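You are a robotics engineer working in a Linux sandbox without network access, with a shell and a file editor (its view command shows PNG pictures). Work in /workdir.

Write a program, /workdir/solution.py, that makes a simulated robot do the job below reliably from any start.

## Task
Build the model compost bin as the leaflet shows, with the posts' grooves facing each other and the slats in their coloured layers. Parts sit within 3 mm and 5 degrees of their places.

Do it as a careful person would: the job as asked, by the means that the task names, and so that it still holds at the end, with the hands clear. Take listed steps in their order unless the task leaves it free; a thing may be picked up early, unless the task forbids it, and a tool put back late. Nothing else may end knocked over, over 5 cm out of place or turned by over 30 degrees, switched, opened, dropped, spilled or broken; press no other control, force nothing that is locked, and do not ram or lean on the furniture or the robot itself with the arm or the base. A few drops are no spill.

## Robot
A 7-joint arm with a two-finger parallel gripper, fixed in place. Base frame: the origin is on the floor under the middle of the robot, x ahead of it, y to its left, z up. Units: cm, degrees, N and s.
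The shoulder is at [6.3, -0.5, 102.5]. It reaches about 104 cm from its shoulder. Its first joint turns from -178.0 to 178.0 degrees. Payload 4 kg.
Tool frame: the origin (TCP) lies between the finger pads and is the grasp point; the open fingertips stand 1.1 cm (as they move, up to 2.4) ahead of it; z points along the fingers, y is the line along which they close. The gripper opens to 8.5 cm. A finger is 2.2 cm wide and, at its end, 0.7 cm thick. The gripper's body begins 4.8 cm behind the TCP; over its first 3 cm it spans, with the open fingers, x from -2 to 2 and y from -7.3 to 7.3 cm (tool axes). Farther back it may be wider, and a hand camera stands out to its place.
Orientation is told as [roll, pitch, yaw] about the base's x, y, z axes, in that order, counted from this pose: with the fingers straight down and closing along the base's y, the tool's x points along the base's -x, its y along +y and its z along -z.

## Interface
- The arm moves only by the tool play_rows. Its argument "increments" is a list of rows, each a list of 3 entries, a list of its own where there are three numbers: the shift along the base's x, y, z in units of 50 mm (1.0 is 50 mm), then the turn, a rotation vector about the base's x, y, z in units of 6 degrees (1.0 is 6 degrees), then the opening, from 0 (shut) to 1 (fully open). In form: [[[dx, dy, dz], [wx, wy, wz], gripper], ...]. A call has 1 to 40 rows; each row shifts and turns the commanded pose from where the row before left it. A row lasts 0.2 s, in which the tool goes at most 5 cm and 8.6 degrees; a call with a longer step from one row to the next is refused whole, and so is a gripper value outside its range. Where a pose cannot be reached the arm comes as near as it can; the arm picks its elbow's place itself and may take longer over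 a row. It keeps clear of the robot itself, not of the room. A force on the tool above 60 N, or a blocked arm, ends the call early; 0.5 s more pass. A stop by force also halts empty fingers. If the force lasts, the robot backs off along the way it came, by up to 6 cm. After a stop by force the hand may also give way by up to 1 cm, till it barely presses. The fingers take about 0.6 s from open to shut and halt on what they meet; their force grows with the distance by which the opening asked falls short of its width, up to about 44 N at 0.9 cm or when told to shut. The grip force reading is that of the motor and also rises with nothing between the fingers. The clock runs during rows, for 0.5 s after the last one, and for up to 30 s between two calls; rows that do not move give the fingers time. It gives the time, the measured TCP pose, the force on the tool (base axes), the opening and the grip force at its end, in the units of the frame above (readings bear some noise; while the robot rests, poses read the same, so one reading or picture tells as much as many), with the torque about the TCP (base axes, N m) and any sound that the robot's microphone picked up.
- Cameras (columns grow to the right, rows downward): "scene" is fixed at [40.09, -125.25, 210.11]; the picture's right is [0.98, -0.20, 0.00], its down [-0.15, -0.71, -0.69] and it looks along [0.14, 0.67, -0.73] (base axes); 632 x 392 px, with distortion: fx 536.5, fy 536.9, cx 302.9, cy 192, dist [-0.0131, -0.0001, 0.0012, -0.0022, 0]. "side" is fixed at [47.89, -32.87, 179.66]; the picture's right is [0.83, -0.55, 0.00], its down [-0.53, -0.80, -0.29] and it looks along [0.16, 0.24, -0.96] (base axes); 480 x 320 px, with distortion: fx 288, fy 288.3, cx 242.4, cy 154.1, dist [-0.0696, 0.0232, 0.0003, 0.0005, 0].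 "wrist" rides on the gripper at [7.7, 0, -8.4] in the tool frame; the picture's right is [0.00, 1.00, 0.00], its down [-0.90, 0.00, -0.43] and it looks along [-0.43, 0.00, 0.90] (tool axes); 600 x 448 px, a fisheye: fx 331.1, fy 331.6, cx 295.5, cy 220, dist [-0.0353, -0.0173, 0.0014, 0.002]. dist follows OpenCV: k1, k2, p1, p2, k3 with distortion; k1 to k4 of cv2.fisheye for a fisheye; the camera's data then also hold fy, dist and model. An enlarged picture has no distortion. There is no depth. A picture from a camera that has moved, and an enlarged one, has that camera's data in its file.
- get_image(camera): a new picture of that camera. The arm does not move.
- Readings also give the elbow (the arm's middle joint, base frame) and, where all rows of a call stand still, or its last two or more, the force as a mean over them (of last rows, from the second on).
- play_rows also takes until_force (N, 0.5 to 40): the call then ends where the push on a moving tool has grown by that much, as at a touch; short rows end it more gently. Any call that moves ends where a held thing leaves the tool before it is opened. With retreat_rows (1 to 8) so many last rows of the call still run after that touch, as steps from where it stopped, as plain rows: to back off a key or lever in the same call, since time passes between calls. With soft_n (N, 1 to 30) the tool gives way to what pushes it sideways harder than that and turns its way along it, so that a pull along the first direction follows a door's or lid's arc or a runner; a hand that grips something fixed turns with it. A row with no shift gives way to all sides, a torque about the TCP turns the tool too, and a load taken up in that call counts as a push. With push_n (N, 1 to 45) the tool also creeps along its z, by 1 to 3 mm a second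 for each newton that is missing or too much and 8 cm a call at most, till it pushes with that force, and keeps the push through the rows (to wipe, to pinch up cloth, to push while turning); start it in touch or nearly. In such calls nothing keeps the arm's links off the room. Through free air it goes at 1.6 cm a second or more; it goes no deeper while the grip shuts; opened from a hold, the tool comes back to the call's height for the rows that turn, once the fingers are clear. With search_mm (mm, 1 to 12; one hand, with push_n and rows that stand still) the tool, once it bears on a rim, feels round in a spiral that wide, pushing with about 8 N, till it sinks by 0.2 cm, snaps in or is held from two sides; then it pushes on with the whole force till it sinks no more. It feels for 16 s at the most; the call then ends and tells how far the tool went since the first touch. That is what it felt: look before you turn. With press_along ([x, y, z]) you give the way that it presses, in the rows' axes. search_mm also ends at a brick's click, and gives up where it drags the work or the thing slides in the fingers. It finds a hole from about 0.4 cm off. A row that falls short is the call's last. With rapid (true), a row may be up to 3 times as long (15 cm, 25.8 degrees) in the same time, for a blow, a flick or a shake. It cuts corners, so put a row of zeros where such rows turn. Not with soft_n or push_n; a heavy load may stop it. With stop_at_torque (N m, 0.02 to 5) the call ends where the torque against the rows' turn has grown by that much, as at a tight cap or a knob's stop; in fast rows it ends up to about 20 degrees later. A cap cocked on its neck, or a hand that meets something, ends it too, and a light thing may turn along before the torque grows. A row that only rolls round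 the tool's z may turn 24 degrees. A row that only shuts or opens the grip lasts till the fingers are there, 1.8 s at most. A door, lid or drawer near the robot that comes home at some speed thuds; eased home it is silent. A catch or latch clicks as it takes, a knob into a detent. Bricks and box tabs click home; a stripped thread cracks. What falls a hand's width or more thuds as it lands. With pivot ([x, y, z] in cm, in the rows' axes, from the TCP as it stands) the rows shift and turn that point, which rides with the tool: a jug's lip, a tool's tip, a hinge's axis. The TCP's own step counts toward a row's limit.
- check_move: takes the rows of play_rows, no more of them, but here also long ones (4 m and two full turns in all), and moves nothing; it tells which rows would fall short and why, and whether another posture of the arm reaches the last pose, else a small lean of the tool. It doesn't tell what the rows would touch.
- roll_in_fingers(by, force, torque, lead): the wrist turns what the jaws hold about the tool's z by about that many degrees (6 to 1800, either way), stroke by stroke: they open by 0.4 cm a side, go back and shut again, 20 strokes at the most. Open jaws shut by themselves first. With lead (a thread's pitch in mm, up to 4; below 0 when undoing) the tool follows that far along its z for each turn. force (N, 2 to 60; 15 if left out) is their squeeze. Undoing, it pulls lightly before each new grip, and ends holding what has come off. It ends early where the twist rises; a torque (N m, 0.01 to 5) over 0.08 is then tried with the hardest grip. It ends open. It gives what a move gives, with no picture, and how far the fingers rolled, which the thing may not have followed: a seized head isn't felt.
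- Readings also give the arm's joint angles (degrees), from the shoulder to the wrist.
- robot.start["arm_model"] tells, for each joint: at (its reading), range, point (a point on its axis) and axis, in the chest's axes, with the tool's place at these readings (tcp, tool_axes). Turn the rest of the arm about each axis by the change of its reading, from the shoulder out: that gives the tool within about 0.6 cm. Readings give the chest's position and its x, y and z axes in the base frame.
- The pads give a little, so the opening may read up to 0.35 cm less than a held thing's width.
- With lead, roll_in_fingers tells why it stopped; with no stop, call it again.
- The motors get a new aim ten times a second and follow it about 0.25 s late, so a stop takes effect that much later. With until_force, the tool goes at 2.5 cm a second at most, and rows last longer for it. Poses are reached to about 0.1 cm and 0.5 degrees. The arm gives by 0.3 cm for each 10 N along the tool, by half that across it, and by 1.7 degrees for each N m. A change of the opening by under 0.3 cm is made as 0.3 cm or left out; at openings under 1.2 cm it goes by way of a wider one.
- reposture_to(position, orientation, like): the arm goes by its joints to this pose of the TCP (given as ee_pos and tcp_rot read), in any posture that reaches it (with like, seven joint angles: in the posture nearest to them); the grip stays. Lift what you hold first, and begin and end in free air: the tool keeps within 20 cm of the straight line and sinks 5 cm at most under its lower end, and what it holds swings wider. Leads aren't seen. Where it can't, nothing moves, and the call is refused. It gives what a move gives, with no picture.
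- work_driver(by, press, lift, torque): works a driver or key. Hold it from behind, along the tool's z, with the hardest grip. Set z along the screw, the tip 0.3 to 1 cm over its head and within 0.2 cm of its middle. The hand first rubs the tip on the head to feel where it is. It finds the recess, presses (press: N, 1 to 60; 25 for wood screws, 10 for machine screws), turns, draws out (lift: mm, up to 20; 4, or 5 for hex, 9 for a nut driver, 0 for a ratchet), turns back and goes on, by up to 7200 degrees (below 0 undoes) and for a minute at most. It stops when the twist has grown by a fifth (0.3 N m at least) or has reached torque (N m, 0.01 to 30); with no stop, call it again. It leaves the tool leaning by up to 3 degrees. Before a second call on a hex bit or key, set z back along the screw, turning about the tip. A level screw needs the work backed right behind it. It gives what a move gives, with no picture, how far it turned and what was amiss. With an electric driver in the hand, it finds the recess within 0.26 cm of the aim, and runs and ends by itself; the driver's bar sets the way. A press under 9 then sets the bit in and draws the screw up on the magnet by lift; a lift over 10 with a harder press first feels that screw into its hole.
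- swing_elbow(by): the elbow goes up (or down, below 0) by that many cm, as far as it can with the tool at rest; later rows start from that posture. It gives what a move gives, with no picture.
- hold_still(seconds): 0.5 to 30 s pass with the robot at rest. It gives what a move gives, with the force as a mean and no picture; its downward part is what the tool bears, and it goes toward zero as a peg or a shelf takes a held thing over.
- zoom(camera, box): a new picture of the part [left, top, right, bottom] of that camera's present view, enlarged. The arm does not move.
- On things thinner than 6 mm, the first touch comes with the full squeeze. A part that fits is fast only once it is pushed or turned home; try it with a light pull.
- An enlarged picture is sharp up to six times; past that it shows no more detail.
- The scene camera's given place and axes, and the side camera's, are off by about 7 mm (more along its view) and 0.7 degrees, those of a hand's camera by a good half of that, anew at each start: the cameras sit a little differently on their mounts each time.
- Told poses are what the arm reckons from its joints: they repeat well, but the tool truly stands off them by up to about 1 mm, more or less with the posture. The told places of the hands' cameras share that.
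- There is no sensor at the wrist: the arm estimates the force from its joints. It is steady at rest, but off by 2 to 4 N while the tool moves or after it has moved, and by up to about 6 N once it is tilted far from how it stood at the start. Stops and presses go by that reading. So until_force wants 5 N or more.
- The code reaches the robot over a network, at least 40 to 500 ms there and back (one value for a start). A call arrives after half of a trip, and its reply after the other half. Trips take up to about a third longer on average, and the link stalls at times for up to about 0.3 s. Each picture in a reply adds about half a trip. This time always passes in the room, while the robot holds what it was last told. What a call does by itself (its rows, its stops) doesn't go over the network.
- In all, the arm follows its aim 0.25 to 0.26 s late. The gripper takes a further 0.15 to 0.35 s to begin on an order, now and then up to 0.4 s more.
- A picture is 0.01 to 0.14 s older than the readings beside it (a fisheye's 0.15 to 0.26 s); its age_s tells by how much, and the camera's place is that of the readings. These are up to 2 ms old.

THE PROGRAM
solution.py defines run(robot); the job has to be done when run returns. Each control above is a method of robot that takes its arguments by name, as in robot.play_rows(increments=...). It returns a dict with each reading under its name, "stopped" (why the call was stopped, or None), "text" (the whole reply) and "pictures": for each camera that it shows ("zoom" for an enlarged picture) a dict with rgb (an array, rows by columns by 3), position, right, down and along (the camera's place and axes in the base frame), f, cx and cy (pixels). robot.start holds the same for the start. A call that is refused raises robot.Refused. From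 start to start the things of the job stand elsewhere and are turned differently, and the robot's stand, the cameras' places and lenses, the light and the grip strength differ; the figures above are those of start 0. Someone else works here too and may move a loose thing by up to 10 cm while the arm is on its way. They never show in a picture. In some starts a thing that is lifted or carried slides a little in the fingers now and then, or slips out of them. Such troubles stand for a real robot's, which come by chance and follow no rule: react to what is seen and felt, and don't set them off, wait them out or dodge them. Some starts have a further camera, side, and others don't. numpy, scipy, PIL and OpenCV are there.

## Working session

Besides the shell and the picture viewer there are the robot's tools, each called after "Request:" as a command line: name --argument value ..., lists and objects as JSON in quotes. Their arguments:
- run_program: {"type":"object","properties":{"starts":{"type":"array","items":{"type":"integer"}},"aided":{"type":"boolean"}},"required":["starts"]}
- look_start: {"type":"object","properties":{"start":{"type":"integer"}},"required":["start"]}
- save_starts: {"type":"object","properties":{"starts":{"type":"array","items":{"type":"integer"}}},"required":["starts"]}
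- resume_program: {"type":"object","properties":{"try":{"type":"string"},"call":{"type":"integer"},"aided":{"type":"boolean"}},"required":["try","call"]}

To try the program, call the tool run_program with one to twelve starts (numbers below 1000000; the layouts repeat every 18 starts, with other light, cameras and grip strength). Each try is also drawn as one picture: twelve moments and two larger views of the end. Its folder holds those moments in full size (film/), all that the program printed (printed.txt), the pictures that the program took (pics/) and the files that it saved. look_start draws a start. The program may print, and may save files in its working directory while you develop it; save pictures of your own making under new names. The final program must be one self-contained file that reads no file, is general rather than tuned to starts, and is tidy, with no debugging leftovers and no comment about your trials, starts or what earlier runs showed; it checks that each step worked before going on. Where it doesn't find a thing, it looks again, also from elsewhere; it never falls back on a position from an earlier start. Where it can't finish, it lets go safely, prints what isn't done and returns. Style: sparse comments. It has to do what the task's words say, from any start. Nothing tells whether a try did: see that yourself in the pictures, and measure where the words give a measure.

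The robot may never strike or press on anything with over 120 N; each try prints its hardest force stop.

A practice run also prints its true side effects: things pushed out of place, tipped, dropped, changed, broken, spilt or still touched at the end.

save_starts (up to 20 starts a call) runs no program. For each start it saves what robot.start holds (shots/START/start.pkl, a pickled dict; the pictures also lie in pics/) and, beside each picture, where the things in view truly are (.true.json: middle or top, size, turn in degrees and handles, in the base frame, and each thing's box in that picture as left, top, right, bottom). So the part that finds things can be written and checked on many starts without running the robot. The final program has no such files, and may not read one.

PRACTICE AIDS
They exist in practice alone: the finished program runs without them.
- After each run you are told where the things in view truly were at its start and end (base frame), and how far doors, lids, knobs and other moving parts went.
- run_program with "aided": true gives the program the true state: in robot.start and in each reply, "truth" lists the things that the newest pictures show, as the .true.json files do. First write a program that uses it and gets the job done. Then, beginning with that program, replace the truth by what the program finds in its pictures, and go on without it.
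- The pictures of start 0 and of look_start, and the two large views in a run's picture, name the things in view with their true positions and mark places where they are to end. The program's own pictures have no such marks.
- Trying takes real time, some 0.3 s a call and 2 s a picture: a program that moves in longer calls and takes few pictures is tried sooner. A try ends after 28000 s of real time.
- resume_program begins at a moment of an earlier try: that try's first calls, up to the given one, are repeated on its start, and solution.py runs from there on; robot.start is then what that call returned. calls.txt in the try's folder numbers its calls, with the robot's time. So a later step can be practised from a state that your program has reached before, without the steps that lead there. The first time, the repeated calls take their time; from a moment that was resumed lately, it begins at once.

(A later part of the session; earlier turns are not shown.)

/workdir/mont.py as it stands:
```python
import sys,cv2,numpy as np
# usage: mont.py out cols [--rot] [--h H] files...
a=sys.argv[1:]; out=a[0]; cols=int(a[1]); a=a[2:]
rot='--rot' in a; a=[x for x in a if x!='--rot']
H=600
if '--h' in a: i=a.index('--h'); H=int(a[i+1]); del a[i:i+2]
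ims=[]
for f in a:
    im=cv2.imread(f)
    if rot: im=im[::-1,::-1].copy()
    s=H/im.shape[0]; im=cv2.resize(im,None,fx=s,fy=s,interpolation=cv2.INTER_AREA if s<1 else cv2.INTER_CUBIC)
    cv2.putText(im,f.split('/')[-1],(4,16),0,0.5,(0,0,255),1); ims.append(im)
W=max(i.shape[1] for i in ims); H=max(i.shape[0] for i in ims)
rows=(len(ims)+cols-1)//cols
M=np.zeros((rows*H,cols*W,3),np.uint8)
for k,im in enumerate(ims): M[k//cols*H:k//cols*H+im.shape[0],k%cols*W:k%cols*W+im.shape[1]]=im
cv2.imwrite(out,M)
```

```bash
cd /workdir && ls runs/017_start8 | grep -v '^f[0-9]'; python mont.py view/a.jpg 1 runs/017_start8/f113.jpg runs/017_start8/f114.jpg runs/017_start13/f051.jpg; grep -n "keep\|lump\|closed" runs/017_start8/log.txt | tail -16 | cut -c1-260; echo; grep -n "keep\|lump" runs/017_start11/log.txt | tail -8 | cut -c1-260; echo; grep -n "keep\|lump\|closed" runs/017_start13/log.txt | tail -36 | cut -c1-260
```

```text
calls.txt
dbg.pkl
film
film.png
log.txt
pics
printed.txt
solution.py
686:  closed 0.59 41.2 [-2.5 -0.1  2.1] [ 0.02 -0.08 -0.01 -0.19  0.02  0.23]
720:  closed 0.59 41.2 [-2.5 -0.7  1.2] [ 0.    0.05 -0.02 -0.01  0.02  0.29]
746:  closed 0.59 40.9 [-1.6  1.1  1.1] [-0.01 -0.01  0.06  0.01  0.26  0.31]
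769:  closed 0.59 41.4 [0.9 0.6 1.6] [-0.03 -0.05 -0.03 -0.04  0.18  0.22]
792:  closed 0.59 41.4 [-2.   1.2  1.6] [ 0.04 -0.1  -0.04 -0.03 -0.09  0.4 ]
820:  closed 0.59 41.2 [-2.2 -0.3  3.4] [-0.02  0.05  0.08 -0.02  0.09  0.12]
824:   lump yellow slat [62.45 -5.08 77.94] shots 149 153 (array([64.55, -2.9 , 76.35]), array([ 0.14, -0.99,  0.04]))
832:   keep yellow slat 0.55 gap 0.18 [64.88 -2.66 74.51] [-0.16  0.99 -0.  ] [-0.99 -0.16  0.01] truth - found [-0.08 -0.04 -0.21] {'name': 'yellow slat', 'size': [12.7, 0.6, 3.2], 'yaw': -81.0, 'tilt': 90, 'foot_top_z': [74.0, 74.6]}
834:   lump yellow slat [64.88 -2.66 75.6 ] shots 153 157 (array([64.62, -2.71, 76.31]), array([ 0.16, -0.99,  0.  ]))
842:   keep yellow slat 0.51 gap 0.20 [64.82 -2.66 74.57] [ 0.16 -0.99  0.01] [0.99 0.16 0.  ] truth - found [-0.02 -0.04 -0.27] {'name': 'yellow slat', 'size': [12.7, 0.6, 3.2], 'yaw': -81.0, 'tilt': 90, 'foot_top_z': [74.0, 74.6]}
844:   lump yellow slat [64.82 -2.66 75.6 ] shots 157 161 (array([64.62, -2.72, 76.33]), array([ 0.16, -0.99,  0.01]))
852:   keep yellow slat 0.50 gap 0.18 [64.87 -2.67 74.5 ] [ 0.16 -0.99 -0.  ] [-0.99 -0.16  0.01] truth - found [-0.07 -0.03 -0.2 ] {'name': 'yellow slat', 'size': [12.7, 0.6, 3.2], 'yaw': -81.0, 'tilt': 90, 'foot_top_z': [74.0, 74.6]}
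854:   lump yellow slat [64.87 -2.67 75.6 ] shots 161 165 (array([64.62, -2.71, 76.3 ]), array([ 0.16, -0.99,  0.  ]))
862:   keep yellow slat 0.51 gap 0.08 [64.87 -2.69 74.48] [ 0.16 -0.99 -0.01] [-0.99 -0.16  0.01] truth - found [-0.07 -0.01 -0.18] {'name': 'yellow slat', 'size': [12.7, 0.6, 3.2], 'yaw': -81.0, 'tilt': 90, 'foot_top_z': [74.0, 74.6]}
864:   lump yellow slat [64.87 -2.69 75.6 ] shots 165 169 (array([64.62, -2.72, 76.31]), array([ 0.16, -0.99,  0.01]))
872:   keep yellow slat 0.54 gap 0.11 [64.84 -2.64 74.53] [ 0.16 -0.99  0.01] [0.99 0.16 0.02] truth - found [-0.04 -0.06 -0.23] {'name': 'yellow slat', 'size': [12.7, 0.6, 3.2], 'yaw': -81.0, 'tilt': 90, 'foot_top_z': [74.0, 74.6]}

511:   lump brown slat [71.53 -5.76 75.6 ] shots 85 89 (array([71.57, -6.13, 76.47]), array([0., 1., 0.]))
519:   keep brown slat 0.78 gap -0.06 [71.52 -5.74 75.57] [ 0. -1.  0.] [0.02 0.   1.  ] truth - found [-0.02 -0.06  0.03] {'name': 'brown slat', 'size': [12.7, 0.6, 3.2], 'yaw': -90.0, 'tilt': 0, 'foot_top_z': [74.0, 77.2]}
521:   lump brown slat [71.52 -5.74 75.6 ] shots 89 93 (array([71.57, -6.11, 76.6 ]), array([ 0.,  1., -0.]))
529:   keep brown slat 0.82 gap -0.04 [71.54 -5.74 75.57] [ 0. -1.  0.] [0. 0. 1.] truth - found [-0.04 -0.06  0.03] {'name': 'brown slat', 'size': [12.7, 0.6, 3.2], 'yaw': -90.0, 'tilt': 0, 'foot_top_z': [74.0, 77.2]}
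532:   lump brown slat [71.54 -5.74 75.6 ] shots 93 97 (array([71.59, -5.91, 76.31]), array([0., 1., 0.]))
540:   keep brown slat 0.81 gap -0.09 [71.53 -5.77 75.54] [ 0. -1. -0.] [ 0.02 -0.    1.  ] truth - found [-0.03 -0.03  0.06] {'name': 'brown slat', 'size': [12.7, 0.6, 3.2], 'yaw': -90.0, 'tilt': 0, 'foot_top_z': [74.0, 77.2]}
542:   lump brown slat [71.53 -5.77 75.6 ] shots 97 101 (array([71.58, -5.92, 76.4 ]), array([0.  , 1.  , 0.01]))
550:   keep brown slat 0.75 gap -0.08 [71.51 -5.75 75.53] [ 0. -1. -0.] [ 0.02 -0.    1.  ] truth - found [-0.01 -0.05  0.07] {'name': 'brown slat', 'size': [12.7, 0.6, 3.2], 'yaw': -90.0, 'tilt': 0, 'foot_top_z': [74.0, 77.2]}

228:  closed 2.4 28.6 [-0.6 -1.1  0.7] [ 0.   -0.05  0.06 -0.16  0.33  0.19]
256:  closed 2.4 28.6 [ 1.4 -1.   0.1] [-0.05 -0.07  0.11 -0.13 -0.31 -0.34]
288:  closed 2.4 28.2 [-0.7 -1.   2.5] [ 0.02  0.04 -0.01  0.09 -0.18  0.25]
317:  closed 2.4 29.3 [ 0.9 -1.   1. ] [ 0.02  0.02  0.07 -0.15 -0.14 -0.01]
341:  closed 2.16 29.0 [-1.4 -0.3  1. ] [0.03 0.02 0.13 0.05 0.09 0.11]
360:   lump tube [ 52.69 -22.82  82.56] shots 58 62 (array([ 52.7 , -22.83,  82.02]), array([ 0., -0.,  1.]))
366:   keep tube 0.84 gap -0.57 [ 52.7  -22.85  81.69] [0.98 0.18 0.  ] [-0. -0.  1.] 
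374:  closed 2.11 28.7 [-0.3 -0.1  1.8] [ 0.09  0.06  0.06 -0.39 -0.08 -0.18]
391:  closed 0.59 27.8 [-0.6 -1.4  2.7] [ 0.11  0.06  0.04 -0.26  0.09 -0.03]
427:  closed 0.59 27.8 [-0.3 -0.2  0.6] [-0.   -0.1  -0.03  0.2   0.07 -0.26]
431:   lump brown slat [65.19 14.32 76.97] shots 73 77 (array([63.19, 12.89, 77.23]), array([-0.51,  0.85,  0.11]))
439:   keep brown slat 0.63 gap -0.16 [63.25 12.93 75.74] [ 0.51 -0.86  0.  ] [0.86 0.51 0.03] truth - found [ 0.05 -0.03 -0.24] {'name': 'brown slat', 'size': [12.7, 0.6, 3.2], 'yaw': -59.0, 'tilt': 90, 'foot_top_z': [75.2, 75.8]}
450:  closed 0.0 18.5 [-2.  -0.8  7.3] [-0.01  0.    0.17  0.11 -0.21 -0.22]
452:   lump brown slat [63.34 12.89 76.97] shots 78 82 (array([64.2 , 13.37, 77.19]), array([-0.53,  0.85,  0.06]))
460:   keep brown slat 0.52 gap -0.19 [64.38 13.5  75.68] [ 0.52 -0.85 -0.01] [0.85 0.52 0.06] truth - found [ 0.12  0.   -0.18] {'name': 'brown slat', 'size': [12.7, 0.6, 3.2], 'yaw': -59.0, 'tilt': 90, 'foot_top_z': [75.2, 75.8]}
481:  closed 0.0 22.9 [-1.1 -1.3  5.3] [-0.01  0.06  0.21  0.03  0.07 -0.17]
484:   lump brown slat [64.34 13.4  76.97] shots 84 88 (array([64.98, 13.78, 77.28]), array([-0.49,  0.87,  0.03]))
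492:   keep brown slat 0.65 gap -0.15 [65.15 13.92 75.72] [-0.48  0.87 -0.01] [0.87 0.48 0.05] truth - found [ 0.15 -0.02 -0.22] {'name': 'brown slat', 'size': [12.7, 0.6, 3.2], 'yaw': -61.0, 'tilt': 90, 'foot_top_z': [75.2, 75.8]}
506:  closed 0.0 19.0 [-1.4 -1.8  7.6] [ 0.06 -0.    0.1   0.05 -0.31  0.13]
508:   lump brown slat [65.15 14.15 76.97] shots 90 94 (array([65.97, 14.49, 77.35]), array([-0.49,  0.87,  0.02]))
516:   keep brown slat 0.48 gap -0.20 [66.23 14.54 75.65] [ 0.48 -0.87  0.  ] [0.87 0.48 0.08] truth - found [ 0.07 -0.04 -0.15] {'name': 'brown slat', 'size': [12.7, 0.6, 3.2], 'yaw': -61.0, 'tilt': 90, 'foot_top_z': [75.2, 75.8]}
523:   lump brown slat [64.2  18.2  76.95] shots 108 112 (array([65.92, 14.72, 77.39]), array([-0.49,  0.87,  0.08]))
531:   keep brown slat 0.45 gap -0.20 [66.27 14.55 75.65] [-0.49  0.87 -0.  ] [0.87 0.48 0.11] truth - found [ 0.03 -0.05 -0.15] {'name': 'brown slat', 'size': [12.7, 0.6, 3.2], 'yaw': -61.0, 'tilt': 90, 'foot_top_z': [75.2, 75.8]}
532:   lump brown slat [66.8  13.4  76.95] shots 112 116 (array([66.09, 14.48, 77.3 ]), array([-0.49,  0.87,  0.01]))
540:   keep brown slat 0.46 gap -0.12 [66.26 14.5  75.68] [ 0.48 -0.88 -0.02] [0.88 0.48 0.03] truth - found [ 0.04 -0.   -0.18] {'name': 'brown slat', 'size': [12.7, 0.6, 3.2], 'yaw': -61.0, 'tilt': 90, 'foot_top_z': [75.2, 75.8]}
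541:   lump brown slat [68.4   9.6  76.95] shots 116 120 (array([66.2 , 14.3 , 77.17]), array([-0.48,  0.87, -0.03]))
543:   lump brown slat [66.2  14.3  76.95] shots 120 124 (array([66.03, 14.5 , 77.39]), array([-0.49,  0.87,  0.03]))
551:   keep brown slat 0.48 gap -0.13 [66.25 14.5  75.68] [ 0.48 -0.88 -0.02] [0.88 0.48 0.05] truth - found [ 0.05 -0.   -0.18] {'name': 'brown slat', 'size': [12.7, 0.6, 3.2], 'yaw': -61.0, 'tilt': 90, 'foot_top_z': [75.2, 75.8]}
554:   lump brown slat [ 58.2 -50.8  75.6] shots 124 128 (array([ 58.11, -51.14,  78.29]), array([-0.28,  0.63,  0.72]))
559:   keep brown slat 0.00 gap -0.07 [65.15 14.15 75.76] [-0.48  0.88 -0.01] [0.88 0.48 0.05] truth - found [ 1.15  0.35 -0.26] {'name': 'brown slat', 'size': [12.7, 0.6, 3.2], 'yaw': -61.0, 'tilt': 90, 'foot_top_z': [75.2, 75.8]}
560:   lump brown slat [65.15 14.15 76.95] shots 128 132 (array([65.96, 14.54, 77.37]), array([-0.49,  0.87,  0.03]))
568:   keep brown slat 0.57 gap -0.10 [66.26 14.56 75.66] [ 0.49 -0.87 -0.  ] [0.87 0.49 0.07] truth - found [ 0.04 -0.06 -0.16] {'name': 'brown slat', 'size': [12.7, 0.6, 3.2], 'yaw': -61.0, 'tilt': 90, 'foot_top_z': [75.2, 75.8]}
589:  closed 0.0 19.0 [-0.9 -0.1  7.8] [ 0.16 -0.08  0.28 -0.06 -0.46  0.13]
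591:   lump brown slat [66.13 14.5  76.95] shots 134 138 (array([67.16, 15.12, 77.38]), array([-0.49,  0.87,  0.05]))
599:   keep brown slat 0.57 gap -0.13 [67.44 15.19 75.64] [ 0.48 -0.88 -0.  ] [0.88 0.48 0.07] truth - found [ 0.06  0.01 -0.14] {'name': 'brown slat', 'size': [12.7, 0.6, 3.2], 'yaw': -61.0, 'tilt': 90, 'foot_top_z': [75.2, 75.8]}
614:  closed 0.0 19.1 [-1.  -0.7  6.7] [ 0.22  0.01  0.25  0.26 -0.3  -0.11]
```

View /workdir/view/a.jpg

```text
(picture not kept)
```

```bash
cd /workdir && for s in 3 4 5 7 10; do echo "### $s"; grep -E "TROUBLE|^== rest|keep|HARNESS" runs/017_start$s/log.txt | cut -c1-175; cat runs/017_start$s/printed.txt | tail -1; done
```

```text
### 3
   keep thermometer 0.77 gap -0.24 [ 63.12 -29.18  77.07] [ 0.03  0.01 -1.  ] [-0.98 -0.18 -0.03] 
   HARNESS dropped the post at 24 of 29 [ 70.02 -10.05  85.04] height 1.8
TROUBLE harness drop t 257.3 call 104 [ 70.02 -10.05  85.04]
== rest z0 [ 47.59 -40.77] post [ 47.63 -40.78  80.  ] z0 cost 8.0 leans -0 0 w 2.4 [0.   0.1  9.09] t 261.2 real 361 call 106
   HARNESS dropped the post at 5 of 23 [ 70.   -14.06  84.82] height 1.8
TROUBLE harness drop t 265.5 call 107 [ 70.   -14.06  84.82]
== rest z0 [ 47.59 -40.77] post [ 47.63 -40.78  80.  ] z0 cost 8.0 leans -0 0 w 2.4 [0.   0.1  9.09] t 269.4 real 369 call 109
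   keep post 0.90 gap -0.59 [ 47.67 -40.77  80.02] [-1.    0.06 -0.  ] [-0.  0.  1.] truth - found [-0.07  0.07 -0.12] {'name': 'grooved post', 'size': [2.4, 2.4, 11.1], 'yaw'
   keep yellow slat 0.81 gap -1.08 [63.61 -9.07 84.35] [ 0. -1.  0.] [-0.02  0.    1.  ] truth - found [-0.01 -0.53 -0.15] {'name': 'yellow slat', 'size': [12.7, 0.6, 3.2], 'y
TROUBLE a part slipped out of the fingers t 1218.0 call 569 [58.61 10.9  82.36]
   keep yellow slat 0.92 gap -0.66 [58.58 10.94 75.97] [ 0.01  1.   -0.  ] [-0.  0.  1.] truth - found [-0.08  0.06  0.03] {'name': 'yellow slat', 'size': [12.7, 0.6, 3.2], 'y
TROUBLE a part slipped out of the fingers t 1274.2 call 593 [70.82  4.93 81.29]
   keep yellow slat 0.59 gap -0.16 [68.89  9.3  75.56] [ 0.01  1.   -0.  ] [-1.    0.01  0.01] truth - found [ 0.01  0.   -0.06] {'name': 'yellow slat', 'size': [12.7, 0.6, 3.
== rest z90 [48.5 12.6] yellow slat [68.89  9.3  75.56] z90 cost 23.5 leans 50 -40 w 3.2 [-0.22 -2.19  1.6 ] t 1326.8 real 1490 call 620
TROUBLE the yellow slat does not go in t 1439.8 call 685 [50.11 10.99 82.75]
   keep yellow slat 0.60 gap -0.23 [54.2   9.55 81.56] [0.   0.01 1.  ] [ 0.   -1.    0.01] truth - found [ 0.    0.05 -0.06] {'name': 'yellow slat', 'size': [12.7, 0.6, 3.2],
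TROUBLE the fingers missed the lid t 1601.6 call 762 [ 60.9  -44.56  83.98]
   keep lid 0.96 gap 0.25 [ 59.37 -41.79  77.04] [-0.97 -0.25 -0.  ] [-0. -0.  1.] 
TROUBLE the tube is not where it was t 1731.2 call 821 [ 56.23 -10.77 113.01]
== rest z76 [ 60.39 -43.35] thermometer [ 63.07 -29.14  77.04] z92 cost 53.0 leans 72 -4 w 3.6 [-1.23  0.    1.75] t 1735.9 real 2088 call 823
   keep tube 0.87 gap -0.99 [56.75 -9.85 82.16] [ 1.   -0.06  0.  ] [-0.    0.02  1.  ] 
   keep thermometer 0.65 gap -0.02 [ 59.2  -45.45  76.49] [ 0.11  0.2  -0.97] [0.46 0.86 0.22] 
TROUBLE the hand cannot get at the tube t 1881.2 call 897 [ 61.36 -40.09  93.12]
   keep tube 0.81 gap -1.00 [56.62 -9.55 82.15] [ 0.97 -0.23 -0.02] [ 0.01 -0.02  1.  ] 
built 19 real 2414 s waiting 2141 sim 2002.1 pics 207
### 4
   keep thermometer 0.74 gap -0.11 [ 55.79 -30.54  76.45] [ 0.19 -0.12 -0.97] [ 0.82 -0.52  0.23] 
   HARNESS dropped the post at 5 of 36 [ 48.99 -38.78  86.28] height 3.2
TROUBLE harness drop t 303.5 call 138 [ 48.99 -38.78  86.28]
== rest z0 [ 41.68 -38.76] post [ 41.72 -38.69  80.  ] z0 cost 8.0 leans 0 0 w 2.4 [ 0.13 -0.    9.08] t 307.3 real 432 call 140
   keep post 0.96 gap -0.56 [ 41.65 -38.74  79.99] [-0.03 -1.    0.  ] [0. 0. 1.] truth - found [-0.05  0.04 -0.09] {'name': 'grooved post', 'size': [2.4, 2.4, 11.1], 'yaw': -
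   HARNESS dropped the post at 11 of 14 [ 53.13 -24.9   87.7 ] height 4.0
TROUBLE harness drop t 427.2 call 199 [ 53.13 -24.9   87.7 ]
   keep post 0.90 gap 0.01 [ 52.   -25.95  79.63] [ 0.04  1.   -0.  ] [-0.  0.  1.] truth - found [ 0.    0.05 -0.13] {'name': 'grooved post', 'size': [2.4, 2.4, 11.1], 'yaw':
TROUBLE a part slipped out of the fingers t 772.4 call 375 [56.08  3.88 84.06]
   keep brown slat 0.66 gap -0.36 [51.33  3.75 76.73] [-0.11  0.99  0.01] [-0.01 -0.02  1.  ] truth - found [-0.03  0.05  0.07] {'name': 'brown slat', 'size': [12.7, 0.6, 3.2]
TROUBLE a part slipped out of the fingers t 960.1 call 462 [ 67.61 -20.07  88.18]
   keep green slat 0.84 gap -0.04 [ 68.22 -15.7   75.58] [ 0.06  1.   -0.  ] [-0.01  0.    1.  ] truth - found [-0.02  0.1   0.02] {'name': 'green slat', 'size': [12.7, 0.6, 3
TROUBLE a part slipped out of the fingers t 1074.3 call 514 [ 68.47 -14.53  81.62]
   keep green slat 0.84 gap 0.00 [ 70.26 -11.22  75.61] [-0.3   0.95  0.  ] [-0.01 -0.    1.  ] truth - found [-0.06  0.02 -0.01] {'name': 'green slat', 'size': [12.7, 0.6, 3.
TROUBLE a part slipped out of the fingers t 1304.3 call 628 [63.73  5.92 81.19]
   keep yellow slat 0.95 gap -0.24 [63.09 12.92 76.79] [-0.01  1.   -0.  ] [-0.01  0.    1.  ] truth - found [-0.09 -0.02  0.01] {'name': 'yellow slat', 'size': [12.7, 0.6, 3.
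TROUBLE a part slipped out of the fingers t 1430.0 call 691 [53.03  5.91 81.31]
   keep yellow slat 0.70 gap -0.33 [53.75  7.53 75.69] [ 0.92 -0.4  -0.  ] [0.4  0.9  0.19] truth - found [-0.05  0.17 -0.19] {'name': 'yellow slat', 'size': [12.7, 0.6, 3.2],
TROUBLE the hand cannot get at the yellow slat t 1508.0 call 730 [ 60.93 -11.11  91.61]
   keep yellow slat 0.61 gap -0.36 [53.76  7.55 75.65] [ 0.92 -0.4  -0.  ] [0.39 0.9  0.18] truth - found [-0.06  0.15 -0.15] {'name': 'yellow slat', 'size': [12.7, 0.6, 3.2],
TROUBLE the hand cannot get at the yellow slat t 1535.4 call 744 [47.89 -6.61 88.94]
   keep yellow slat 0.56 gap -0.35 [53.85  7.73 75.53] [ 0.92 -0.4  -0.01] [-0.4  -0.91  0.09] truth - found [-0.15 -0.03 -0.03] {'name': 'yellow slat', 'size': [12.7, 0.6, 3.
TROUBLE the hand cannot get at the yellow slat t 1560.3 call 756 [47.89 -6.59 88.93]
   keep yellow slat 0.69 gap -0.23 [53.76  7.57 75.55] [ 0.92 -0.4  -0.01] [-0.4  -0.92  0.01] truth - found [-0.06  0.13 -0.05] {'name': 'yellow slat', 'size': [12.7, 0.6, 3.
== rest z90 [43.48  4.42] yellow slat [53.76  7.57 75.55] z89 cost 26.3 leans 40 -50 w 3.2 [-2.5   2.34  1.6 ] t 1585.0 real 1845 call 768
TROUBLE the yellow slat does not go in t 1697.7 call 833 [45.3   6.01 80.83]
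   keep yellow slat 0.61 gap -0.30 [42.13  4.7  75.54] [-1.    0.01  0.02] [-0.01 -1.    0.  ] truth - found [-0.03  0.1  -0.04] {'name': 'yellow slat', 'size': [12.7, 0.6, 3.
== rest z90 [43.52 20.07] yellow slat [42.13  4.7  75.54] z90 cost 22.3 leans -41 50 w 3.2 [ 2.5  -1.79  1.6 ] t 1740.8 real 2114 call 859
   keep yellow slat 0.67 gap -0.65 [43.57 21.78 80.72] [ 0. -0.  1.] [-0.01  1.    0.  ] truth - found [-0.07 -0.08 -0.02] {'name': 'yellow slat', 'size': [12.7, 0.6, 3.2], 'y
== rest z76 [ 53.92 -48.31] thermometer [ 55.79 -30.54  76.45] z77 cost 12.6 leans 7 8 w 3.6 [-1.28  0.    0.73] t 1910.6 real 2372 call 941
   keep thermometer 0.77 gap -0.22 [ 55.99 -47.2   76.32] [-0.2  -0.12 -0.97] [-0.84 -0.5   0.23] 
built 19 real 2493 s waiting 2213 sim 2042.8 pics 216
### 5
   keep thermometer 0.79 gap -0.16 [ 60.54 -14.48  76.19] [-0.26 -0.09 -0.96] [-0.91 -0.3   0.28] 
   HARNESS dropped the post at 20 of 26 [54.03  0.02 87.04] height 4.0
TROUBLE harness drop t 285.0 call 135 [54.03  0.02 87.04]
   keep post 0.87 gap -0.02 [54.1  -2.92 81.73] [-0. -1. -0.] [-0. -0.  1.] truth - found [-0.1  -0.08 -0.03] {'name': 'grooved post', 'size': [2.4, 2.4, 11.1], 'yaw': -90.0, 
   HARNESS dropped the post at 8 of 10 [49.82 -4.17 87.04] height 4.0
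TROUBLE harness drop t 365.7 call 179 [49.82 -4.17 87.04]
== rest z0 [ 40.89 -36.7 ] post [ 41.92 -16.35  79.86] z0 cost 8.0 leans -0 0 w 2.4 [-0.04  0.    9.03] t 369.2 real 495 call 181
   keep post 0.94 gap -0.62 [ 40.87 -36.68  79.93] [ 1.   -0.07  0.  ] [-0.  0.  1.] truth - found [-0.07 -0.02 -0.03] {'name': 'grooved post', 'size': [2.4, 2.4, 11.1], 'yaw'
TROUBLE a part slipped out of the fingers t 595.5 call 312 [63.46 22.38 82.22]
   keep brown slat 0.64 gap -0.73 [63.54 21.97 76.39] [0.01 1.   0.05] [ 0.03 -0.05  1.  ] truth - found [ 0.06 -0.17  0.01] {'name': 'brown slat', 'size': [12.7, 0.6, 3.2], '
TROUBLE a part slipped out of the fingers t 1043.6 call 541 [48.5  34.49 82.21]
   keep green slat 0.88 gap -0.73 [48.46 36.22 76.36] [ 0.01 -1.    0.07] [0.   0.07 1.  ] truth - found [ 0.04 -0.12  0.04] {'name': 'green slat', 'size': [12.7, 0.6, 3.2], '
TROUBLE a part slipped out of the fingers t 1137.7 call 591 [68.62 36.19 81.46]
   keep yellow slat 0.86 gap -0.73 [68.52 36.82 75.89] [-0.  1. -0.] [0.02 0.   1.  ] truth - found [-0.02 -0.12  0.11] {'name': 'yellow slat', 'size': [12.7, 0.6, 3.2], 'yaw'
built 19 real 1864 s waiting 1640 sim 1485.2 pics 157
### 7
   keep thermometer 0.89 gap 0.12 [ 56.01 -21.16  77.94] [ 0.46 -0.89 -0.01] [-0.    0.01 -1.  ] 
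   HARNESS dropped the tube at 1 of 14 [ 47.44 -27.03  89.84] height 3.2
TROUBLE harness drop t 471.0 call 191 [ 47.44 -27.03  89.84]
== rest z0 [ 47.44 -27.09] tube [ 47.43 -27.1   81.67] z0 cost 8.0 leans 0 0 w 2.2 [-0.01  0.04 12.55] t 475.2 real 567 call 193
   keep tube 0.77 gap -0.54 [ 47.36 -27.02  81.73] [ 0.98  0.19 -0.  ] [ 0. -0.  1.] 
TROUBLE a part slipped out of the fingers t 680.8 call 293 [58.61 12.27 81.37]
   keep brown slat 0.77 gap -0.72 [58.73 10.96 76.01] [ 0.    1.   -0.01] [0.15 0.01 0.99] truth - found [-0.03  0.04 -0.01] {'name': 'brown slat', 'size': [12.7, 0.6, 3.2], '
TROUBLE a part slipped out of the fingers t 1004.9 call 430 [65.94 -1.56 87.75]
   keep green slat 0.84 gap -0.23 [65.75 -1.62 76.25] [-0.08  0.99  0.1 ] [-0.   -0.1   0.99] truth - found [-0.05  0.02 -0.05] {'name': 'green slat', 'size': [12.7, 0.6, 3.2]
   HARNESS dropped the green slat at 12 of 34 [38.94 -4.15 86.25] height 8.2
TROUBLE harness drop t 1137.5 call 483 [38.94 -4.15 86.25]
   keep green slat 0.77 gap -0.15 [38.92 -2.26 76.25] [0.14 0.99 0.11] [-0.01 -0.11  0.99] truth - found [-0.02 -0.04 -0.05] {'name': 'green slat', 'size': [12.7, 0.6, 3.2], '
== rest z100 [ 48.87 -51.11] thermometer [ 56.01 -21.16  77.94] z180 cost 19.7 leans -21 59 w 0.4 [ 0.29  0.5  -6.21] t 1579.2 real 1746 call 674
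TROUBLE a part slipped out of the fingers t 1604.7 call 683 [ 52.95 -33.57  84.39]
   keep thermometer 0.13 gap 0.25 [ 55.77 -27.38  76.65] [-0.02 -0.28 -0.96] [-0.08 -0.96  0.28] 
   keep thermometer 0.90 gap -0.19 [ 53.97 -26.41  79.03] [ 0.99 -0.11 -0.  ] [-0.  0. -1.] 
== rest z100 [ 48.87 -51.11] thermometer [ 53.97 -26.41  79.03] z180 cost 19.6 leans -21 59 w 0.4 [-0.5   0.29 -5.01] t 1690.5 real 1933 call 717
   keep thermometer 0.79 gap -0.03 [ 50.77 -48.06  76.47] [-0.12 -0.2  -0.97] [-0.49 -0.84  0.23] 
built 19 real 2135 s waiting 1873 sim 1835.6 pics 161
### 10
   keep thermometer 0.30 gap -0.06 [ 66.13 -33.1   76.92] [-0.24  0.11 -0.96] [-0.87  0.42  0.26] 
   keep thermometer 0.78 gap 0.00 [ 62.72 -30.68  75.89] [-0.01 -0.03 -1.  ] [ 0.41  0.91 -0.03] 
== rest z76 [ 48.87 -43.69] thermometer [ 62.72 -30.68  75.89] z92 cost 14.6 leans -10 16 w 0.4 [-2.39  0.   -1.36] t 205.4 real 332 call 78
   keep thermometer 0.75 gap 0.13 [ 51.02 -41.77  76.6 ] [-0.06 -0.23 -0.97] [-0.23 -0.94  0.23] 
   HARNESS dropped the post at 20 of 22 [ 55.16 -24.99  87.18] height 4.0
TROUBLE harness drop t 323.7 call 116 [ 55.16 -24.99  87.18]
   keep post 0.58 gap -0.19 [ 57.37 -34.29  76.42] [ 0.    0.01 -1.  ] [-0.27 -0.96 -0.01] truth - found [-13.07   1.39   3.48] {'name': 'grooved post', 'size': [2.4, 2.4, 11.
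   HARNESS dropped the post at 5 of 23 [ 50.95 -39.02  87.3 ] height 4.2
TROUBLE harness drop t 502.8 call 202 [ 50.95 -39.02  87.3 ]
== rest z0 [ 44.34 -39.7 ] post [ 44.29 -39.65  79.9 ] z0 cost 8.0 leans -0 0 w 2.4 [-0.    0.    9.04] t 506.9 real 600 call 204
   keep post 0.79 gap -0.54 [ 44.13 -39.73  79.99] [-0.02 -1.    0.  ] [-0.  0.  1.] truth - found [-0.23  0.03 -0.09] {'name': 'grooved post', 'size': [2.4, 2.4, 11.1], 'yaw'
built 19 real 1946 s waiting 1703 sim 1636.3 pics 146
```

```bash
cd /workdir && grep -h "refit slot" runs/017_*/log.txt | awk '{print $5,$8,$9,$10,$11}' | head -20; grep -h "refit rack\|refit tray" runs/017_*/log.txt | head -20; grep -h "truth - found" runs/017_*/log.txt | grep -o "tilt.*" | sort | uniq -c | sort -rn | head -30
```

```text
1.00 [48.7 10.96 75.41] 89.8
1.00 [48.71 10.96 75.4 ]
1.00 [48.68 10.97 75.39] 89.8
1.00 [48.69 10.95 75.4 ]
1.00 [48.69 10.98 75.4 ]
1.00 [48.7 10.96 75.39] 89.8
1.00 [48.69 10.96 75.37] 89.8
1.00 [48.71 10.96 75.37] 89.8
0.97 [43.67 5.95 75.42] 89.8
0.97 [43.67 5.95 75.43] 89.7
0.97 [43.68 5.96 75.45] 89.7
0.97 [43.71 5.94 75.47] 89.7
0.97 [43.72 5.97 75.49] 89.8
0.97 [43.76 5.99 75.51] 89.7
0.97 [43.77 5.98 75.53] 89.8
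0.97 [43.76 6. 75.55] 89.8
1.00 [43.48 21.74 75.44] 89.8
  (refit rack share 0.73) [55.1  13.39 75.37] -1.6
  (refit tray share 0.69) [ 55.98 -44.74  75.3 ] -1.9
  (refit rack share 0.85) [60.67 23.46 75.34] -1.7
  (refit tray share 0.70) [ 60.57 -34.31  75.34] 2.5
  (refit rack share 0.76) [55.89 23.82 75.37] 0.0
  (refit tray share 0.68) [ 55.1  -34.4   75.31] -3.2
  (refit rack share 0.97) [55.95 23.88 75.35] -0.0
  (refit tray share 0.79) [ 55.   -34.66  75.3 ] -3.2
  (refit rack share 0.77) [61.03 18.78 75.37] -0.0
  (refit tray share 0.73) [ 59.54 -39.47  75.35] -3.8
  (refit rack share 1.00) [61.16 18.82 75.34] -0.2
  (refit tray share 1.00) [ 59.47 -39.43  75.33] -3.9
  (refit rack share 0.75) [56.   13.81 75.38] -0.0
  (refit tray share 0.65) [ 53.24 -43.9   75.36] -2.3
  (refit rack share 0.74) [56.01 28.9  75.34] 0.2
  (refit tray share 0.52) [ 53.12 -28.46  75.34] -3.2
  (refit rack share 0.83) [51.02 18.79 75.39] -0.1
  (refit tray share 0.70) [ 48.81 -38.85  75.36] -8.0
  (refit rack share 0.78) [55.48 28.55 75.42] -0.3
  (refit tray share 0.70) [ 54.44 -28.86  75.37] -2.1
     16 tilt': 90, 'foot_top_z': [75.2, 75.8]}
     10 tilt': 0, 'foot_top_z': [93.8, 97.0]}
      8 tilt': 0, 'foot_top_z': [90.8, 94.0]}
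      8 tilt': 0, 'foot_top_z': [78.8, 89.9]}
      8 tilt': 0, 'foot_top_z': [74.4, 85.5]}
      8 tilt': 0, 'foot_top_z': [74.0, 77.2]}
      7 tilt': 0, 'foot_top_z': [78.7, 89.8]}
      6 tilt': 0, 'foot_top_z': [90.7, 93.9]}
      5 tilt': 90, 'foot_top_z': [74.0, 74.6]}
      5 tilt': 0, 'foot_top_z': [93.7, 96.9]}
      5 tilt': 0, 'foot_top_z': [93.6, 96.8]}
      5 tilt': 0, 'foot_top_z': [74.4, 77.6]}
      4 tilt': 90, 'foot_top_z': [86.2, 98.9]}
      4 tilt': 0, 'foot_top_z': [93.9, 97.1]}
      4 tilt': 0, 'foot_top_z': [90.7, 94.0]}
      4 tilt': 0, 'foot_top_z': [88.4, 91.6]}
      3 tilt': 0, 'foot_top_z': [93.8, 97.1]}
      3 tilt': 0, 'foot_top_z': [90.8, 94.1]}
      3 tilt': 0, 'foot_top_z': [88.3, 91.6]}
      2 tilt': 90, 'foot_top_z': [86.3, 99.0]}
      2 tilt': 90, 'foot_top_z': [82.8, 95.5]}
      2 tilt': 89, 'foot_top_z': [79.7, 92.5]}
      2 tilt': 4, 'foot_top_z': [74.4, 78.4]}
      2 tilt': 1, 'foot_top_z': [78.7, 89.9]}
      2 tilt': 0, 'foot_top_z': [96.8, 100.0]}
      2 tilt': 0, 'foot_top_z': [90.9, 94.1]}
      2 tilt': 0, 'foot_top_z': [88.3, 91.5]}
      2 tilt': 0, 'foot_top_z': [78.6, 89.7]}
      2 tilt': 0, 'foot_top_z': [76.2, 87.3]}
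      2 tilt': 0, 'foot_top_z': [75.2, 78.4]}
```

```bash
cd /workdir && grep -n "missed the lid" -B14 -A75 runs/017_start3/log.txt | cut -c1-190 | grep -v "    h \|colour "
```

```text
863-  lowered to -0.06 (0, 0)
864-   off [ 0.05  0.1  -0.12] [ 0.4 -0.1 -0.1] [-20.   45.3 -13.7  64.    9.5  71.7  97.8]
867-  [131] refit yellow slat share 1.00 shot 163 [63.64 -9.62 82.74] 90.4 moved [-0.01  0.    0.1   0.01 -0.    0.12]
868-  adopted ('slat', 1, 2) 0.10 [-0.01  0.    0.1   0.01 -0.    0.12]
869-== ('lid',) lid [ 60.99 -44.6   76.98] z0 cost 0.1 leans -0 0 w 4.4 [0.   0.   3.33] t 1575.7 real 1838 call 752
872-  [132] refit lid share 0.96 shot 164 [ 60.95 -44.59  75.61] 14.0 moved [-0.04  0.    0.03 -0.06  0.03 -0.04]
873-  closed 1.51 42.6 [0.9 1.3 0.9] [-0.01 -0.02  0.07  0.2  -0.25  0.1 ]
874:TROUBLE the fingers missed the lid t 1601.6 call 762 [ 60.9  -44.56  83.98]
875-   lump lid [ 60.95 -44.59  76.85] shots 164 168 (array([ 59.42, -42.15,  79.13]), array([ 1.  , -0.05,  0.01]))
880-  [133] examine lid share 0.96 shot 168 [ 59.38 -41.78  75.64] -165.7 moved [-0.14  0.03 -0.15 -0.68 -0.71 -0.11]
881-   keep lid 0.96 gap 0.25 [ 59.37 -41.79  77.04] [-0.97 -0.25 -0.  ] [-0. -0.  1.] 
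882-== ('lid',) lid [ 59.37 -41.79  77.04] z0 cost 0.1 leans 0 0 w 4.4 [0.   0.   3.33] t 1632.6 real 1927 call 777
885-  [134] refit lid share 0.96 shot 169 [ 59.4  -41.77  75.65] -165.7 moved [ 0.02  0.02  0.02 -0.07  0.18 -0.03]
886-  closed 4.24 42.8 [ 1.8 -0.3  0. ] [-0.04 -0.04  0.08 -0.4   0.42  0.03]
887-   carry 30 heights 5.7 13.9 20.2
890-  [135] refit tube share 0.76 shot 170 [56.64 -9.65 74.75] -11.1 moved [-0.01  0.02 -0.01  0.01 -0.06 -0.01]
891-     tight 0.95 loose 0.95 [-0.03 -0.02  0.02  0.16  0.41 -0.03]
892-  [136] grip lid share 0.95 shot 171 [66.12  1.25 94.23] 90.3 moved [-0.02 -0.02  0.02  0.16  0.39 -0.03]
893-   carry 9 heights 16.0 17.3 20.2
894-   settled 3 0.033
898-  lowered to -0.01 (0, 0)
901-  [137] refit lid share 0.91 shot 172 [56.67 -9.68 85.82] 90.3 moved [ 0.05 -0.02 -0.02  0.01 -0.1  -0.09]
902-  adopted ('lid',) 0.07 [ 0.05 -0.02 -0.02  0.01 -0.1  -0.09]
903-== ('thermometer',) thermometer [ 63.12 -29.18  77.07] z92 cost 6.8 leans -20 72 w 3.6 [-1.22  0.    1.7 ] t 1688.0 real 2016 call 803
904-   elbow [ -15.9   45.4   32.9   65.9  -42.5   64.9 -116.3]
905-  [138] refit thermometer share 0.80 shot 173 [ 60.51 -29.61  76.97] 10.3 moved [-0.05  0.04 -0.03  0.01 -0.06 -0.15]
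906-  [139] refit thermometer share 0.95 shot 174 [ 60.6  -29.59  77.  ] 10.6 moved [ 0.08  0.01  0.03  0.02 -0.09  0.3 ]
907-  closed 3.56 42.5 [ 1.9  0.1 -1.5] [-0.06  0.04 -0.   -0.07 -0.67  0.25]
908-   carry 23 heights 3.4 8.0 20.8
909-   elbow [-71.7  72.8 -77.6  72.7  -2.7  76.2  92.3]
912-  [140] refit tube share 0.34 shot 175 [56.7  -9.64 74.67] -11.4 moved [ 0.06  0.02 -0.08 -0.11  0.04 -0.26]
918-  [141] refit tube share 0.33 shot 175 [56.74 -9.67 74.71] -11.2 moved [ 0.1  -0.02 -0.04 -0.1   0.07 -0.05]
921-  [142] refit tube share 0.25 shot 176 [56.74 -9.59 74.75] -11.1 moved [ 0.1   0.06 -0.    0.03  0.03  0.01]
927-  [143] refit tube share 0.28 shot 176 [56.77 -9.6  74.72] -20.1 moved [ 0.13  0.05 -0.03 -0.01  0.01 -9.  ]
928-TROUBLE the tube is not where it was t 1731.2 call 821 [ 56.23 -10.77 113.01]
929-== rest z76 [ 60.39 -43.35] thermometer [ 63.07 -29.14  77.04] z92 cost 53.0 leans 72 -4 w 3.6 [-1.23  0.    1.75] t 1735.9 real 2088 call 823
930-   carry 22 heights 3.1 4.3 33.3
931-     tight 0.86 loose 0.89 [-0.09  0.08 -0.04  0.15  0.57  0.39]
932-  [144] grip thermometer share 0.86 shot 177 [ 60.37 -43.37  80.2 ] 60.4 moved [-0.08  0.08 -0.05  0.14  0.32  0.41]
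934-  lowered to -0.10 (0, 0)
935-   elbow [ 51.6  22.3  35.8  64.7 -11.1  87.4 -11.3]
936-   elbow [-21.2  25.9  32.6  58.8 -19.4  91.   34.8]
937-  [145] refit base share 1.00 shot 183 [56.63 -9.67 76.24] 0.4 moved [ 0.01 -0.01  0.    0.    0.    0.01]
938-  (refit rack share 1.00) [61.16 18.82 75.34] -0.2
940-  (refit tray share 1.00) [ 59.47 -39.43  75.33] -3.9
942-spots tube [(array([ 61. , -18.4]), 1.258), (array([ 57. , -18.4]), 1.214), (array([ 52.2, -18.4]), 1.127), (array([52.6, -1.2]), 1.056)]
943-   lump tube [ 61.   -18.4   83.49] shots 191 195 (array([ 58.49, -19.1 ,  78.96]), array([-1.  , -0.04,  0.08]))
948-  [146] examine tube share 0.87 shot 195 [ 56.71 -10.02  74.92] -3.3 moved [  5.11   8.6   -1.26  -5.34 -90.01  -3.57]
949-   keep tube 0.87 gap -0.99 [56.75 -9.85 82.16] [ 1.   -0.06  0.  ] [-0.    0.02  1.  ] 
```

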